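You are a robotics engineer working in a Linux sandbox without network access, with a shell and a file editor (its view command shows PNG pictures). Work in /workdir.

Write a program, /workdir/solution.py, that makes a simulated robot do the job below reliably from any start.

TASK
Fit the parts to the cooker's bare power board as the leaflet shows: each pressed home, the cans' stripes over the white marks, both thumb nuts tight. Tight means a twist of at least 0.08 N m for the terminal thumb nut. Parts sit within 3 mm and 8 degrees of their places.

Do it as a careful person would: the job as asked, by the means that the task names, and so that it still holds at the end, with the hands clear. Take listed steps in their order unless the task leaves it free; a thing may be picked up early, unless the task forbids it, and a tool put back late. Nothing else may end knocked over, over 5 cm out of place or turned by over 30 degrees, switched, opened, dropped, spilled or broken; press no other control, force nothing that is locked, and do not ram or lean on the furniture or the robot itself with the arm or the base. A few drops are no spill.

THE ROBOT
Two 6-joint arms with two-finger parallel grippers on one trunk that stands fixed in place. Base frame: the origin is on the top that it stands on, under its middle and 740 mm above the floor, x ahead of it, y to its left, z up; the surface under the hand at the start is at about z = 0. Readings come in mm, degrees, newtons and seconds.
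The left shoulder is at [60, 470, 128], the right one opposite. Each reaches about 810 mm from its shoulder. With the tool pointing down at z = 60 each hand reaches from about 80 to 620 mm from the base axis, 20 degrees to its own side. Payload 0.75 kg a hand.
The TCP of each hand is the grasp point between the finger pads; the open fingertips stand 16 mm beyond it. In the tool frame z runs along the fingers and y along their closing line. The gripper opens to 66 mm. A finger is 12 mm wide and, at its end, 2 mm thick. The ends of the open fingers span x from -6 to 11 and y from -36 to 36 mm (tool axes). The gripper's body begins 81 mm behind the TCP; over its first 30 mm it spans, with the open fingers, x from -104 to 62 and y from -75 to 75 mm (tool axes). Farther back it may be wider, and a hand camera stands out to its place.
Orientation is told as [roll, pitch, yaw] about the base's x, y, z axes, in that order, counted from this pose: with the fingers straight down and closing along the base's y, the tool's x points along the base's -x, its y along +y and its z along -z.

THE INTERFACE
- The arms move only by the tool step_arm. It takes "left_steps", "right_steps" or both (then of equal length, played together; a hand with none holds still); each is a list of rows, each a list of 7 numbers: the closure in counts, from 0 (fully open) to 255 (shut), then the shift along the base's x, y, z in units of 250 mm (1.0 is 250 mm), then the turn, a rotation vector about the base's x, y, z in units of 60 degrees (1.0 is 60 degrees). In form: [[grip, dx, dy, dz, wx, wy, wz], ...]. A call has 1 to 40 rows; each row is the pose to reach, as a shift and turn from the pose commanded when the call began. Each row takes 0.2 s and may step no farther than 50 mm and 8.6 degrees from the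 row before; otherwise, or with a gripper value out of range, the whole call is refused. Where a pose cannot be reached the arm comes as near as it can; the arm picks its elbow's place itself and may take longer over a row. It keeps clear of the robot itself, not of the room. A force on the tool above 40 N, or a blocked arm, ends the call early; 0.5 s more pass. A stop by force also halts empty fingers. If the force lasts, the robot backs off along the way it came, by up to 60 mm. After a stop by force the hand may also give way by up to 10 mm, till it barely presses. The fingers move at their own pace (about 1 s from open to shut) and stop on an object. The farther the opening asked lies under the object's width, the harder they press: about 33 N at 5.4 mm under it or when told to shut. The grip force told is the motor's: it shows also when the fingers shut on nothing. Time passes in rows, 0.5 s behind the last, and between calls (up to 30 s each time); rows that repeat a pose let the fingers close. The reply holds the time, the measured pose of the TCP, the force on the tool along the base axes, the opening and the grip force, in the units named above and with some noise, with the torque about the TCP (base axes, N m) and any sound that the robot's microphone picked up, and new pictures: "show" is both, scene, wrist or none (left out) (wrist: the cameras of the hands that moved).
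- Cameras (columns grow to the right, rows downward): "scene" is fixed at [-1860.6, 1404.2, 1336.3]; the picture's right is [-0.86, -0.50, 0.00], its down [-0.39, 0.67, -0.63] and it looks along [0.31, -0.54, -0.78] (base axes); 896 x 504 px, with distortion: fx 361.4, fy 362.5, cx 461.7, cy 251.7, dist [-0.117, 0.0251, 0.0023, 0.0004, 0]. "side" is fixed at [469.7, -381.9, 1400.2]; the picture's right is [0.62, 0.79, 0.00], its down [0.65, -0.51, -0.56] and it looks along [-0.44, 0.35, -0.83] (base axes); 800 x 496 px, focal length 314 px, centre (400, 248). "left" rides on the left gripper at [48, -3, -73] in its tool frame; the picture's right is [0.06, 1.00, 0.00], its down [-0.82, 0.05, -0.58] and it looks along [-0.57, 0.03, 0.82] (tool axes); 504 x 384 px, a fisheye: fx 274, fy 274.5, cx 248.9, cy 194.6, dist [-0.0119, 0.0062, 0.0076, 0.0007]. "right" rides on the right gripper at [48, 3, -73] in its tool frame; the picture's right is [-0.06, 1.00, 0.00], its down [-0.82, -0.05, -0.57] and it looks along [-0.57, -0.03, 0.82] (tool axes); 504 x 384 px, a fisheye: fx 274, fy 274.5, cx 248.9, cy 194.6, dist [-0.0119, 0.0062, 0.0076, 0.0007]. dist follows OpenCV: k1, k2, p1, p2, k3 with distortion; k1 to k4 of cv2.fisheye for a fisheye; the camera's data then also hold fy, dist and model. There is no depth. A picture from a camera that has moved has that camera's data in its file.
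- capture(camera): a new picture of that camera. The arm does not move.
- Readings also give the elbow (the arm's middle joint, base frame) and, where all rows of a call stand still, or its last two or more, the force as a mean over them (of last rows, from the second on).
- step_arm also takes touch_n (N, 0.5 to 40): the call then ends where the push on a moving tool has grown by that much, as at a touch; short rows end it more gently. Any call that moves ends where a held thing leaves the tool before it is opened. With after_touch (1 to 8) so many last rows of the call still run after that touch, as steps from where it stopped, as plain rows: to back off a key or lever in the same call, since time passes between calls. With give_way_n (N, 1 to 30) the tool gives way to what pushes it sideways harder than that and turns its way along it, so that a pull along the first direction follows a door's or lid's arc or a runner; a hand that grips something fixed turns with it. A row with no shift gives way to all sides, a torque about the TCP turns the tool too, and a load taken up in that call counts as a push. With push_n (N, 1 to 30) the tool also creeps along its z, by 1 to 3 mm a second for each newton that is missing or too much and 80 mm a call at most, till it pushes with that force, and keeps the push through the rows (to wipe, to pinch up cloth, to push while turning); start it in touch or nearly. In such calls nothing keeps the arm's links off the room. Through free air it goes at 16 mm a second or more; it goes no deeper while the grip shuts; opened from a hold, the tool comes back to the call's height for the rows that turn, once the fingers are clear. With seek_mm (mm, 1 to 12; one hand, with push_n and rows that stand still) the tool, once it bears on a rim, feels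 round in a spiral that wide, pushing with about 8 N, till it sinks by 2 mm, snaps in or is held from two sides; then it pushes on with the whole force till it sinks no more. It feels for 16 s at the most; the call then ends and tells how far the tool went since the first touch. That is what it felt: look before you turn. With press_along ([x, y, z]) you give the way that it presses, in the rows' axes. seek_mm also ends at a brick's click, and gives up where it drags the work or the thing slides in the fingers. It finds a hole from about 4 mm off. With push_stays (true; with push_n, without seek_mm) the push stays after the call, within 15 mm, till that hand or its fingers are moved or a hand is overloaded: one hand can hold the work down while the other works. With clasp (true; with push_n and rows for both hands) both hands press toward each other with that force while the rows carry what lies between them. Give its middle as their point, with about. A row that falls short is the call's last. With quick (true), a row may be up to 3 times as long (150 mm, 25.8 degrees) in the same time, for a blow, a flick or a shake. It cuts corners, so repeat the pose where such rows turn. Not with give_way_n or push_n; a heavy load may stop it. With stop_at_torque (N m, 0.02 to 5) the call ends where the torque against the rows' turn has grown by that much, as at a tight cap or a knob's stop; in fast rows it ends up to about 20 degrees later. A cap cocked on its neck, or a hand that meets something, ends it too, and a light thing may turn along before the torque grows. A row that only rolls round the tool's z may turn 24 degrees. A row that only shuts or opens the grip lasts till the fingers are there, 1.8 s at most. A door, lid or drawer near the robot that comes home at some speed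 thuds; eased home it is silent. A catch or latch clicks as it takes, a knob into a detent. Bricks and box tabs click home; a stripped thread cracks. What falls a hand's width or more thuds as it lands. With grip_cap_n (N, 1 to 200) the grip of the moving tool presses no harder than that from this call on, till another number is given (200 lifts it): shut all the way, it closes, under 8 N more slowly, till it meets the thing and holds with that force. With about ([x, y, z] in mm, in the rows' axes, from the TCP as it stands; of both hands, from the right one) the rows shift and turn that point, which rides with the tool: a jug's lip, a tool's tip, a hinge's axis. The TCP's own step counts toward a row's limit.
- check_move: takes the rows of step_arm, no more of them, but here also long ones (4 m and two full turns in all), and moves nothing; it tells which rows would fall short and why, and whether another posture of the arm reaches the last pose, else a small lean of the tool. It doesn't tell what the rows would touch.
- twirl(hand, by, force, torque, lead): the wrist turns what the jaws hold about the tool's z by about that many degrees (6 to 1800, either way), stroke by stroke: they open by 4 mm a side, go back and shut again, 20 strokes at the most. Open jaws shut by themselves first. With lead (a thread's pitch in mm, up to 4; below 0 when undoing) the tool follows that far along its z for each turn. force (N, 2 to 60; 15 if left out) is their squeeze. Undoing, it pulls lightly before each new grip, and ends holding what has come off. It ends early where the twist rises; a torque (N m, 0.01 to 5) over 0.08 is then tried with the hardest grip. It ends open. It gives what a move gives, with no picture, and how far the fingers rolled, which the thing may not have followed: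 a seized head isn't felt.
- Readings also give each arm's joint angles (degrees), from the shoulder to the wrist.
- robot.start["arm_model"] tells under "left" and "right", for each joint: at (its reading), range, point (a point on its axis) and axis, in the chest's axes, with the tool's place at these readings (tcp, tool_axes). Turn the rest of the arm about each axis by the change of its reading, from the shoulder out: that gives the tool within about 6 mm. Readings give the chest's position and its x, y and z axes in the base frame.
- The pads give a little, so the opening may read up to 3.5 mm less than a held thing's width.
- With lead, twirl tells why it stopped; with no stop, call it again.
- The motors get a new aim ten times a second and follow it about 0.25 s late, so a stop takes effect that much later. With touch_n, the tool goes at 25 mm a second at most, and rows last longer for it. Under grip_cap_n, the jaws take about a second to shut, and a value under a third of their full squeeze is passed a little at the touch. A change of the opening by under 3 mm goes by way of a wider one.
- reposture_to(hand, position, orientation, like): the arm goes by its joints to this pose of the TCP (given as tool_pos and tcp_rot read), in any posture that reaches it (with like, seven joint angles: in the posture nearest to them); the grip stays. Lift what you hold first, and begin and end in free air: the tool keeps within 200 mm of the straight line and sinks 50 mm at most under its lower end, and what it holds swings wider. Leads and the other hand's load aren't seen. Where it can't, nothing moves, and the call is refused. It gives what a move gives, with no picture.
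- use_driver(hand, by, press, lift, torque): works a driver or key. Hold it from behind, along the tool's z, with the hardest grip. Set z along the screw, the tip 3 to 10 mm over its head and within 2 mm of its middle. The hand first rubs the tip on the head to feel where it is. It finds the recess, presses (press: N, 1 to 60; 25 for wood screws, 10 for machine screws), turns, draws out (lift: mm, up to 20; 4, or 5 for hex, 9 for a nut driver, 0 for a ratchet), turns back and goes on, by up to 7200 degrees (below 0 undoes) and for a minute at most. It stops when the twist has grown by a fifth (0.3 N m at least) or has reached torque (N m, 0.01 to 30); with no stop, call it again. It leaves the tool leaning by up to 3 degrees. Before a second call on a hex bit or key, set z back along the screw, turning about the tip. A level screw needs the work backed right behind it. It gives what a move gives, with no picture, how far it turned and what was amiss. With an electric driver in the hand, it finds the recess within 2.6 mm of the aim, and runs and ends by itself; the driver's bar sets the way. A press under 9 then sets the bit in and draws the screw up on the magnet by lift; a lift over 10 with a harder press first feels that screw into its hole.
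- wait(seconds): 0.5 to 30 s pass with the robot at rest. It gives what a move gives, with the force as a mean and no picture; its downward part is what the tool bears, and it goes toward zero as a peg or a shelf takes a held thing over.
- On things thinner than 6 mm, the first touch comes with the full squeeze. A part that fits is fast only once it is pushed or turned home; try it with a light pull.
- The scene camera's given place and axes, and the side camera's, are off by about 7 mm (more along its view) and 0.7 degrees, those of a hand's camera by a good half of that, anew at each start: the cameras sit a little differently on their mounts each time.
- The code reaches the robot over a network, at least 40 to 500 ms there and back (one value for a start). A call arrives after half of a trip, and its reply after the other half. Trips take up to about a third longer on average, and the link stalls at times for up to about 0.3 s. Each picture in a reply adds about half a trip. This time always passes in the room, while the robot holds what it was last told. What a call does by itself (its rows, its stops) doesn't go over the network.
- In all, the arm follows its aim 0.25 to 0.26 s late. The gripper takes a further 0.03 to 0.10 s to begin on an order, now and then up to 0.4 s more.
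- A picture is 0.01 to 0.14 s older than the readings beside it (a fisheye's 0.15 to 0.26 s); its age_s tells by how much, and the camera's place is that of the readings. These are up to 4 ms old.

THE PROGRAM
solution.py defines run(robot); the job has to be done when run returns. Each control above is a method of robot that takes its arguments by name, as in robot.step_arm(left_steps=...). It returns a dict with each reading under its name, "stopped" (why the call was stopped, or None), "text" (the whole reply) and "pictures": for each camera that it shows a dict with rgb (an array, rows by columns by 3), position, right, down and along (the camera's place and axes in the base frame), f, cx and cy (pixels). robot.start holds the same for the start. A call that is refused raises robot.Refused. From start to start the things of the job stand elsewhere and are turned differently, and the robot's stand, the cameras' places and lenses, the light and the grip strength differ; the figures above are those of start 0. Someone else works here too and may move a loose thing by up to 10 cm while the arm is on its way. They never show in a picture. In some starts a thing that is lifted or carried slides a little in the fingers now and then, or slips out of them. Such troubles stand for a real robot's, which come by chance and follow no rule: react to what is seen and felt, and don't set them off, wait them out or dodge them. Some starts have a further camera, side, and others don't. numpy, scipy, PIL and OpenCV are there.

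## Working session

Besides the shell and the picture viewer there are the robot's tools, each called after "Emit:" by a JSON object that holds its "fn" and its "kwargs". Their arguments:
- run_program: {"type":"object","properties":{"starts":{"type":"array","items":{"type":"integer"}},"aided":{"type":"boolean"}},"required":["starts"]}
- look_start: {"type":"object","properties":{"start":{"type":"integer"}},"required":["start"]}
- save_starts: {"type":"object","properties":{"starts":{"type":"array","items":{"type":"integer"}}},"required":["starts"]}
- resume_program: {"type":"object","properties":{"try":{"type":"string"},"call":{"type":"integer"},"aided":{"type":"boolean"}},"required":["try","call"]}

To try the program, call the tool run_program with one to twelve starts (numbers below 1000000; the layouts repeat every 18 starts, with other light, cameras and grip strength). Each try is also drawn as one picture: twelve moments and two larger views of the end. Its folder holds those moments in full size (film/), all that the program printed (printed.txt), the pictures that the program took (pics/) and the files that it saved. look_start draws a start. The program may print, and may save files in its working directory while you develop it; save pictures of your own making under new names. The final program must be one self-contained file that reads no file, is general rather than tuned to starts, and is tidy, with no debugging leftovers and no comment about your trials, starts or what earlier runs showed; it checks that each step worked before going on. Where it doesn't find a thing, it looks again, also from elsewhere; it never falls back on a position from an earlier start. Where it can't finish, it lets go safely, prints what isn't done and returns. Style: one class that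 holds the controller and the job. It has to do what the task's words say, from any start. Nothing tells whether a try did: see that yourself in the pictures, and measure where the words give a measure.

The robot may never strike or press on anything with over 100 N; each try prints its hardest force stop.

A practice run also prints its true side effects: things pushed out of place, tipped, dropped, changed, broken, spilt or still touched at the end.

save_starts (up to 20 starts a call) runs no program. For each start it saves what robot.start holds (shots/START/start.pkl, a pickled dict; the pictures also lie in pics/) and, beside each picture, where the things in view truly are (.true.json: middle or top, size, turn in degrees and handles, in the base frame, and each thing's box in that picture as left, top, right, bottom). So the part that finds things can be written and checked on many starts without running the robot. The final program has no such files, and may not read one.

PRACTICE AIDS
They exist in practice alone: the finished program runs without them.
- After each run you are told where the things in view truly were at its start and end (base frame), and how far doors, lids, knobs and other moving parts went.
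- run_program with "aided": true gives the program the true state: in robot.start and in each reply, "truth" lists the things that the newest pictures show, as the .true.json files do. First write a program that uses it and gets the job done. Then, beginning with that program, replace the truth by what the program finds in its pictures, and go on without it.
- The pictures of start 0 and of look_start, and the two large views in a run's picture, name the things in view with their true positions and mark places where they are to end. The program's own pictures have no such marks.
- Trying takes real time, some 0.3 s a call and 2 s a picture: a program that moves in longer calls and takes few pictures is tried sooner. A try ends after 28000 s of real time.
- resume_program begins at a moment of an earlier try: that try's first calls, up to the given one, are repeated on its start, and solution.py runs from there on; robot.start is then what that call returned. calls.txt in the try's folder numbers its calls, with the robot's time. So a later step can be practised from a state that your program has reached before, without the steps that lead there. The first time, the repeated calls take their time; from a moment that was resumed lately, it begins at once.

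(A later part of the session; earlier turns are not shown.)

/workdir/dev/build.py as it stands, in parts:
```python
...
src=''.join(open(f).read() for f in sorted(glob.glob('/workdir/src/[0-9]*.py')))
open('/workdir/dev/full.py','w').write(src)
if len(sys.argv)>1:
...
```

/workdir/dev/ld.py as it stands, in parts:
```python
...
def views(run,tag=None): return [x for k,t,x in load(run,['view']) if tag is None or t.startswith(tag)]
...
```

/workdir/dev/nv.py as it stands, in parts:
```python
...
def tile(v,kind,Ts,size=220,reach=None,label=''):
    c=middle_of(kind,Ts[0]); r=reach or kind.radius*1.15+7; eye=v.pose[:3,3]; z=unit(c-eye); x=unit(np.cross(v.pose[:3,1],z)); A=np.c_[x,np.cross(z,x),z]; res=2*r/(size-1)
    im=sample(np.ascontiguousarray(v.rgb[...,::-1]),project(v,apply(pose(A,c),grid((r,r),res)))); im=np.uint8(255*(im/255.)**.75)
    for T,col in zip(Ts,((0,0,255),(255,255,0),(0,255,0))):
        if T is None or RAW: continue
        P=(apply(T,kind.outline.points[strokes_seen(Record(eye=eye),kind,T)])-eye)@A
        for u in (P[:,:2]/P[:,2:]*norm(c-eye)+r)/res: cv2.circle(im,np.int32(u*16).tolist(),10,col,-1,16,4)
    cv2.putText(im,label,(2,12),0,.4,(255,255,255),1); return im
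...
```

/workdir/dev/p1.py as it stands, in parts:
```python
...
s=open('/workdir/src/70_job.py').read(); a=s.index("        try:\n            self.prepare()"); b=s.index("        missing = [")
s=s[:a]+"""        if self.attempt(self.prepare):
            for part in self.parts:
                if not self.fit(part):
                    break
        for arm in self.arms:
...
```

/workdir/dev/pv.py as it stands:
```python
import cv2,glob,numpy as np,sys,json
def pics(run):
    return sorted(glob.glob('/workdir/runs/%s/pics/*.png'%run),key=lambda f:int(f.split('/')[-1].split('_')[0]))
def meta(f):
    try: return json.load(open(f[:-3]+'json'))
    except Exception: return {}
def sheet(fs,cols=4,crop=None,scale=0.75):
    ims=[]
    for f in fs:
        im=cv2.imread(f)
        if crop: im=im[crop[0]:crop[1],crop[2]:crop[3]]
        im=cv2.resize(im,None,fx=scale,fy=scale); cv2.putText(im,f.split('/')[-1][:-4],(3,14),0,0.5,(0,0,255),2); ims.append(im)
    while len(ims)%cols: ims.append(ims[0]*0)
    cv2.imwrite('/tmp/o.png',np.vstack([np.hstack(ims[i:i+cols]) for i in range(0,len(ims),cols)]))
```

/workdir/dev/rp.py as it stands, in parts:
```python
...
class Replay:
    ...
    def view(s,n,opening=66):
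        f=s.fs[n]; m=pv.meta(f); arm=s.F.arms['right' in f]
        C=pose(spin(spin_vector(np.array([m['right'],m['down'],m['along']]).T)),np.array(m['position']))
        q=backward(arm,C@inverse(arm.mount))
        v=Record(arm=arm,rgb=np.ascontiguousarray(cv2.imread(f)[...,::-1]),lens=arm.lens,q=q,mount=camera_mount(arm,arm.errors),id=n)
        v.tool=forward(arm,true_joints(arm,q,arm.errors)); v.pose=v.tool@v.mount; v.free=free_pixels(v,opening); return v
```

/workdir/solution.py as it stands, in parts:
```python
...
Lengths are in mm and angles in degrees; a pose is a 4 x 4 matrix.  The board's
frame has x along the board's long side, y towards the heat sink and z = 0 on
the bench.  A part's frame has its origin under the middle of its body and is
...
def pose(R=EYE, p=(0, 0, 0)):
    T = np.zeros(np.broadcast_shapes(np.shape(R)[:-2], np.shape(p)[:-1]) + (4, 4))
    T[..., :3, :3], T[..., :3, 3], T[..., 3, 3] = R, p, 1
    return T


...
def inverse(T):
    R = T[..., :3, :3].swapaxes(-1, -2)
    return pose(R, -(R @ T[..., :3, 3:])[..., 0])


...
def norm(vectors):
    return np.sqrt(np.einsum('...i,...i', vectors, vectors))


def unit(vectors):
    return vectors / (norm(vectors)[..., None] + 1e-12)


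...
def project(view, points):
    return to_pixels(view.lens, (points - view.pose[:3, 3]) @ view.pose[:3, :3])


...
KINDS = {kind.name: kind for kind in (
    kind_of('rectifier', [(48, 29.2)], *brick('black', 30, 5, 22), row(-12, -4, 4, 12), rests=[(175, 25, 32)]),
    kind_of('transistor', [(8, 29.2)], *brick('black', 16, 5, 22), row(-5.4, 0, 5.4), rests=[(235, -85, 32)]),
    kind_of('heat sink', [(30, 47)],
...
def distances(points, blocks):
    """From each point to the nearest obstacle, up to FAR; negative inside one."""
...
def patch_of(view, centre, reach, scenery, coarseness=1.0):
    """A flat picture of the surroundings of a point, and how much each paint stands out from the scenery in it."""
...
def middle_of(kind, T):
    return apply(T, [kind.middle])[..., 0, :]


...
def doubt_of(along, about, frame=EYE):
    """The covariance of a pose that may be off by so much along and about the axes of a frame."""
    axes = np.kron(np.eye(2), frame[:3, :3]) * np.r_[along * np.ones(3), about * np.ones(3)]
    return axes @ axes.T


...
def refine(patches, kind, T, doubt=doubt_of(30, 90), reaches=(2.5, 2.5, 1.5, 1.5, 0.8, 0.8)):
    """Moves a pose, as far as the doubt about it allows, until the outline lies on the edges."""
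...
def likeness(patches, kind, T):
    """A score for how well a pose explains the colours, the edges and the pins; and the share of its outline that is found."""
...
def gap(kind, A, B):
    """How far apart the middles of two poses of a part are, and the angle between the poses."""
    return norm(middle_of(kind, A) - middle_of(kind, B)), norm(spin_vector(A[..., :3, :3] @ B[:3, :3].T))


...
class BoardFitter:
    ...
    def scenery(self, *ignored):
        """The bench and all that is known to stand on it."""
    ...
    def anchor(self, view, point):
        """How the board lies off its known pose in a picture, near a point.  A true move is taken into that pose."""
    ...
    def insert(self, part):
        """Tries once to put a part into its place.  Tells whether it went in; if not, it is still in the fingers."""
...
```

```bash
cd /workdir/dev; cat > /tmp/ver.py <<'E'
import sys; sys.path.insert(0,'/workdir/dev')
from rp import *
for st in map(int,sys.argv[1:]):
    r=Replay(38,st); F=r.F
    for p in F.parts: p.pose=F.board@p.place
    ns=list(r.fs)[-105:]; views=[r.view(n,20) for n in ns]
    F.anchor(views[-2],F.board[:3,3])
    row=[]; out=[]
    for part in F.parts:
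        kind=part.kind
        if kind.name not in ('rectifier','transistor','heat sink','clip','nut','buzzer'): continue
        place=F.board@part.place; c=middle_of(kind,place); good=[]
        for v in views:
            u=project(v,c[None])[0]; s=v.pose[:3,3]-c; d=norm(s)
            if 25<u[0]<480 and 18<u[1]<122 and d<185 and s[2]/d>0.45:
                ray=c+unit(s)*np.arange(kind.radius+8,90,5)[:,None]
                if distances(ray,F.scenery(part)).min()>1: good.append((d-0.15*v.id,v))
        good=[v for _,v in sorted(good,key=lambda g:g[0])[:5]]
        if not good: out.append(kind.name+' no view'); row.append(np.zeros((160,160,3),np.uint8)); continue
        vs=[]
        for v in good:
            w=r.view(v.id,20); w.pose=inverse(F.anchor(w,c))@w.pose; vs.append(w)
        place=F.board@part.place
        patches=[patch_of(v,middle_of(kind,place),kind.radius+22,F.scenery(part)) for v in vs]
        T=refine(patches,kind,place,doubt_of(2.5,(5,5,5)))
        off=(middle_of(kind,T)-middle_of(kind,place))@place[:3,:3]
        out.append('%s(%d) [%.1f %.1f %.1f] %.0fdeg sh%.2f'%(kind.name[:4],len(vs),*off,gap(kind,T,place)[1],likeness(patches,kind,T)[1]))
        row.append(tile(vs[0],kind,[place],160,label='%d %s %d'%(st,kind.name[:6],vs[0].id)))
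    print(st,' | '.join(out),flush=True); cv2.imwrite('/tmp/v%d.png'%st,np.hstack(row))
E
(timeout 500 python3 /tmp/ver.py 119 122 123 124 127 128 & timeout 500 python3 /tmp/ver.py 130 132 133 134 136 144; wait); python3 -c "
import cv2,numpy as np
cv2.imwrite('/tmp/ver.png',np.vstack([cv2.imread('/tmp/v%d.png'%s) for s in (119,122,123,124,127,128,130,132,133,134,136,144)]))"; cd ..; cmp solution.py /tmp/final_037.py && echo unchanged; grep -n "open(\|pickle\|truth\|imwrite\|imread\|^class \|^import\|^from\|print(" solution.py; grep -n -i "#.*\(start [0-9]\|run [0-9]\|debug\|todo\|earlier run\)" solution.py; grep -i "force\|stop" runs/038_start119/calls.txt | head
```

```text
130 rect(3) [0.3 0.0 -0.7] 3deg sh0.62 | tran(5) [0.0 -0.5 1.0] 5deg sh0.44 | heat(3) [-0.2 -0.8 0.9] 1deg sh0.73 | clip(4) [0.4 0.1 -0.3] 4deg sh0.63 | clip(5) [-0.1 -0.1 -0.5] 2deg sh0.70 | nut no view | nut no view | buzz(3) [0.6 -0.1 -0.5] 3deg sh0.85
119 rect(4) [0.7 0.6 -0.2] 2deg sh0.48 | tran(5) [1.1 0.2 -0.1] 2deg sh0.24 | heat(5) [0.1 0.2 -0.5] 1deg sh0.80 | clip(5) [0.1 0.3 0.0] 2deg sh0.71 | clip(5) [0.5 0.2 -1.4] 3deg sh0.70 | nut(2) [-1.0 -0.3 1.6] 1deg sh0.83 | nut(1) [-0.2 0.1 0.4] 0deg sh0.81 | buzz(5) [0.8 0.1 -0.5] 3deg sh0.85
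132 rect(5) [0.4 -0.3 -1.3] 5deg sh0.62 | tran(5) [0.2 -0.3 -0.6] 3deg sh0.17 | heat(5) [-0.1 -0.3 -0.3] 2deg sh0.75 | clip(5) [0.6 0.2 -1.2] 3deg sh0.61 | clip(5) [-0.5 0.1 0.3] 2deg sh0.71 | nut no view | nut no view | buzz(4) [0.9 -0.0 -0.7] 4deg sh0.80
122 rect(5) [0.6 0.3 -0.2] 1deg sh0.62 | tran(5) [0.0 -0.5 1.6] 3deg sh0.37 | heat(3) [-0.1 -0.4 -0.4] 2deg sh0.77 | clip(5) [0.0 0.0 0.1] 4deg sh0.59 | clip(5) [-0.2 0.1 -0.2] 3deg sh0.65 | nut(3) [0.1 -0.0 -0.0] 2deg sh0.69 | nut no view | buzz(5) [0.9 0.0 -0.3] 4deg sh0.86
133 rect(2) [0.4 0.5 0.2] 3deg sh0.66 | tran(5) [0.1 -0.6 1.0] 5deg sh0.57 | heat(3) [-0.4 0.5 -0.8] 1deg sh0.80 | clip(1) [-0.1 -0.2 0.1] 5deg sh0.61 | clip(4) [-0.2 -0.2 -0.2] 7deg sh0.66 | nut no view | nut no view | buzz(3) [-0.2 0.1 -0.3] 4deg sh0.79
123 rect(4) [0.3 0.2 -0.6] 2deg sh0.57 | tran(5) [0.3 -0.2 1.1] 4deg sh0.20 | heat(4) [0.0 0.2 -0.7] 1deg sh0.78 | clip(4) [0.5 0.2 -0.9] 3deg sh0.65 | clip(5) [-0.1 -0.1 -0.5] 2deg sh0.65 | nut(1) [0.1 0.5 1.2] 2deg sh0.74 | nut(1) [-0.4 -0.0 0.2] 0deg sh0.82 | buzz(5) [-0.7 0.1 -0.8] 3deg sh0.85
134 rect(1) [0.3 -0.3 -0.4] 5deg sh0.71 | tran(1) [0.1 0.1 -0.1] 1deg sh0.30 | heat sink no view | clip(1) [-0.8 1.4 -1.2] 5deg sh0.59 | clip(3) [-0.5 0.1 0.1] 3deg sh0.58 | nut(2) [0.2 -0.1 0.1] 8deg sh0.71 | nut(3) [0.0 0.1 0.1] 0deg sh0.67 | buzz(4) [0.8 0.1 -0.5] 4deg sh0.81
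124 rect(1) [-0.0 0.9 -0.4] 2deg sh0.78 | tran(5) [0.2 0.4 0.0] 5deg sh0.55 | heat(3) [0.1 -0.4 1.0] 1deg sh0.74 | clip(1) [-0.3 0.4 -1.3] 2deg sh0.75 | clip(5) [-0.4 0.2 -0.0] 1deg sh0.74 | nut no view | nut(1) [-0.2 0.2 1.4] 4deg sh0.67 | buzz(3) [0.6 -0.0 -0.7] 4deg sh0.79
136 rect(4) [0.5 0.1 -0.9] 4deg sh0.58 | tran(5) [0.0 0.1 0.8] 3deg sh0.43 | heat(5) [-0.3 -0.4 -0.1] 2deg sh0.79 | clip(5) [0.1 0.3 -0.6] 2deg sh0.63 | clip(5) [-0.3 0.1 -0.5] 3deg sh0.72 | nut(2) [0.1 -0.1 -0.1] 4deg sh0.71 | nut(2) [0.0 0.1 0.2] 2deg sh0.76 | buzz(5) [1.0 0.1 -0.5] 4deg sh0.83
127 rect(5) [0.7 0.3 -0.1] 3deg sh0.53 | tran(5) [1.4 0.4 -0.3] 5deg sh0.52 | heat(3) [0.4 0.2 -0.8] 1deg sh0.74 | clip(5) [0.4 0.1 -0.7] 1deg sh0.57 | clip(5) [0.2 0.0 -0.4] 3deg sh0.62 | nut(5) [0.3 0.1 0.1] 2deg sh0.66 | nut(1) [-0.5 -0.1 0.5] 1deg sh0.84 | buzz(5) [-0.4 -0.0 -0.7] 3deg sh0.73
144 rect(5) [0.6 0.5 0.0] 2deg sh0.59 | tran(5) [0.2 -0.3 1.0] 3deg sh0.23 | heat(5) [-0.2 0.1 -0.6] 1deg sh0.80 | clip(5) [-0.1 -0.0 -0.1] 3deg sh0.63 | clip(5) [-0.2 0.5 -0.3] 2deg sh0.63 | nut(1) [-0.6 -0.0 0.7] 1deg sh0.73 | nut(4) [0.0 -0.1 0.2] 2deg sh0.72 | buzz(5) [-0.8 0.1 -0.6] 3deg sh0.83
128 rect(1) [0.4 0.3 -0.5] 1deg sh0.74 | tran(5) [0.0 -0.3 0.9] 4deg sh0.72 | heat(3) [-0.2 -0.0 -0.9] 2deg sh0.76 | clip(1) [-0.4 0.8 -0.8] 4deg sh0.62 | clip(5) [-0.1 0.4 -1.2] 3deg sh0.70 | nut no view | nut(1) [0.4 0.2 -0.2] 1deg sh0.80 | buzz(4) [0.5 0.0 -0.5] 4deg sh0.77
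unchanged
8:from itertools import compress, islice, product
9:from types import SimpleNamespace as Record
11:import cv2
12:import numpy as np
13:from scipy import ndimage
14:from scipy.spatial import ConvexHull
15:from scipy.spatial.transform import Rotation
481:def board_print():
494:PRINT, FACE = board_print(), grid(PRINT_HALF, PRINT_GRID, BOARD_Z)
560:def match_print(view, board, reach):
587:        marks, pixels = match_print(view, board, reach)
1094:class BoardFitter:
2140:                print(f'A part near the {part.kind.name} was heard to come loose and may not be home.')
2162:            print(f'Setback: {setback}.')
2200:        print(f'Not fitted: {", ".join(missing)}.' if missing else 'All parts are fitted.')
```

View /tmp/ver.png

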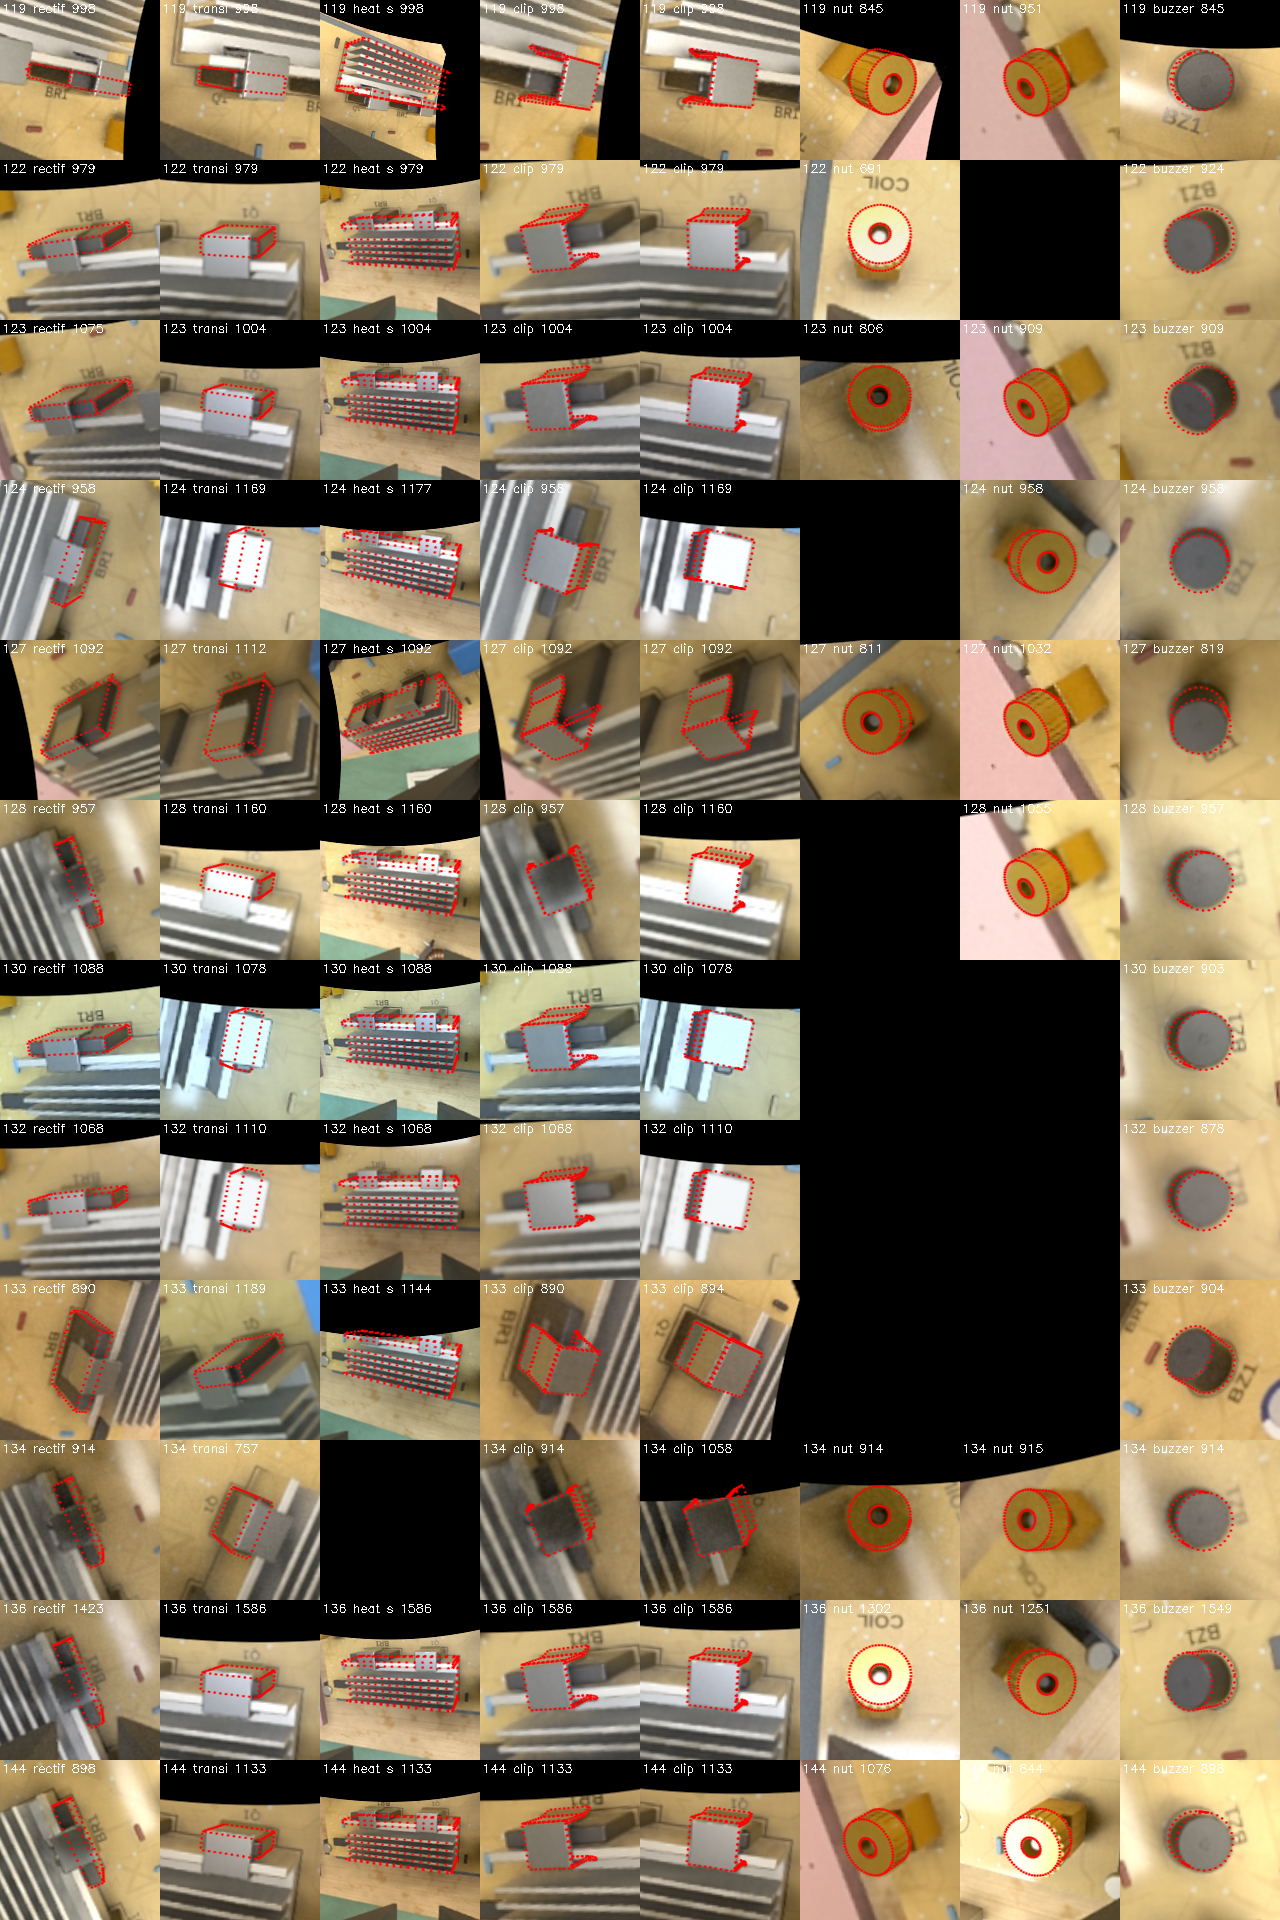

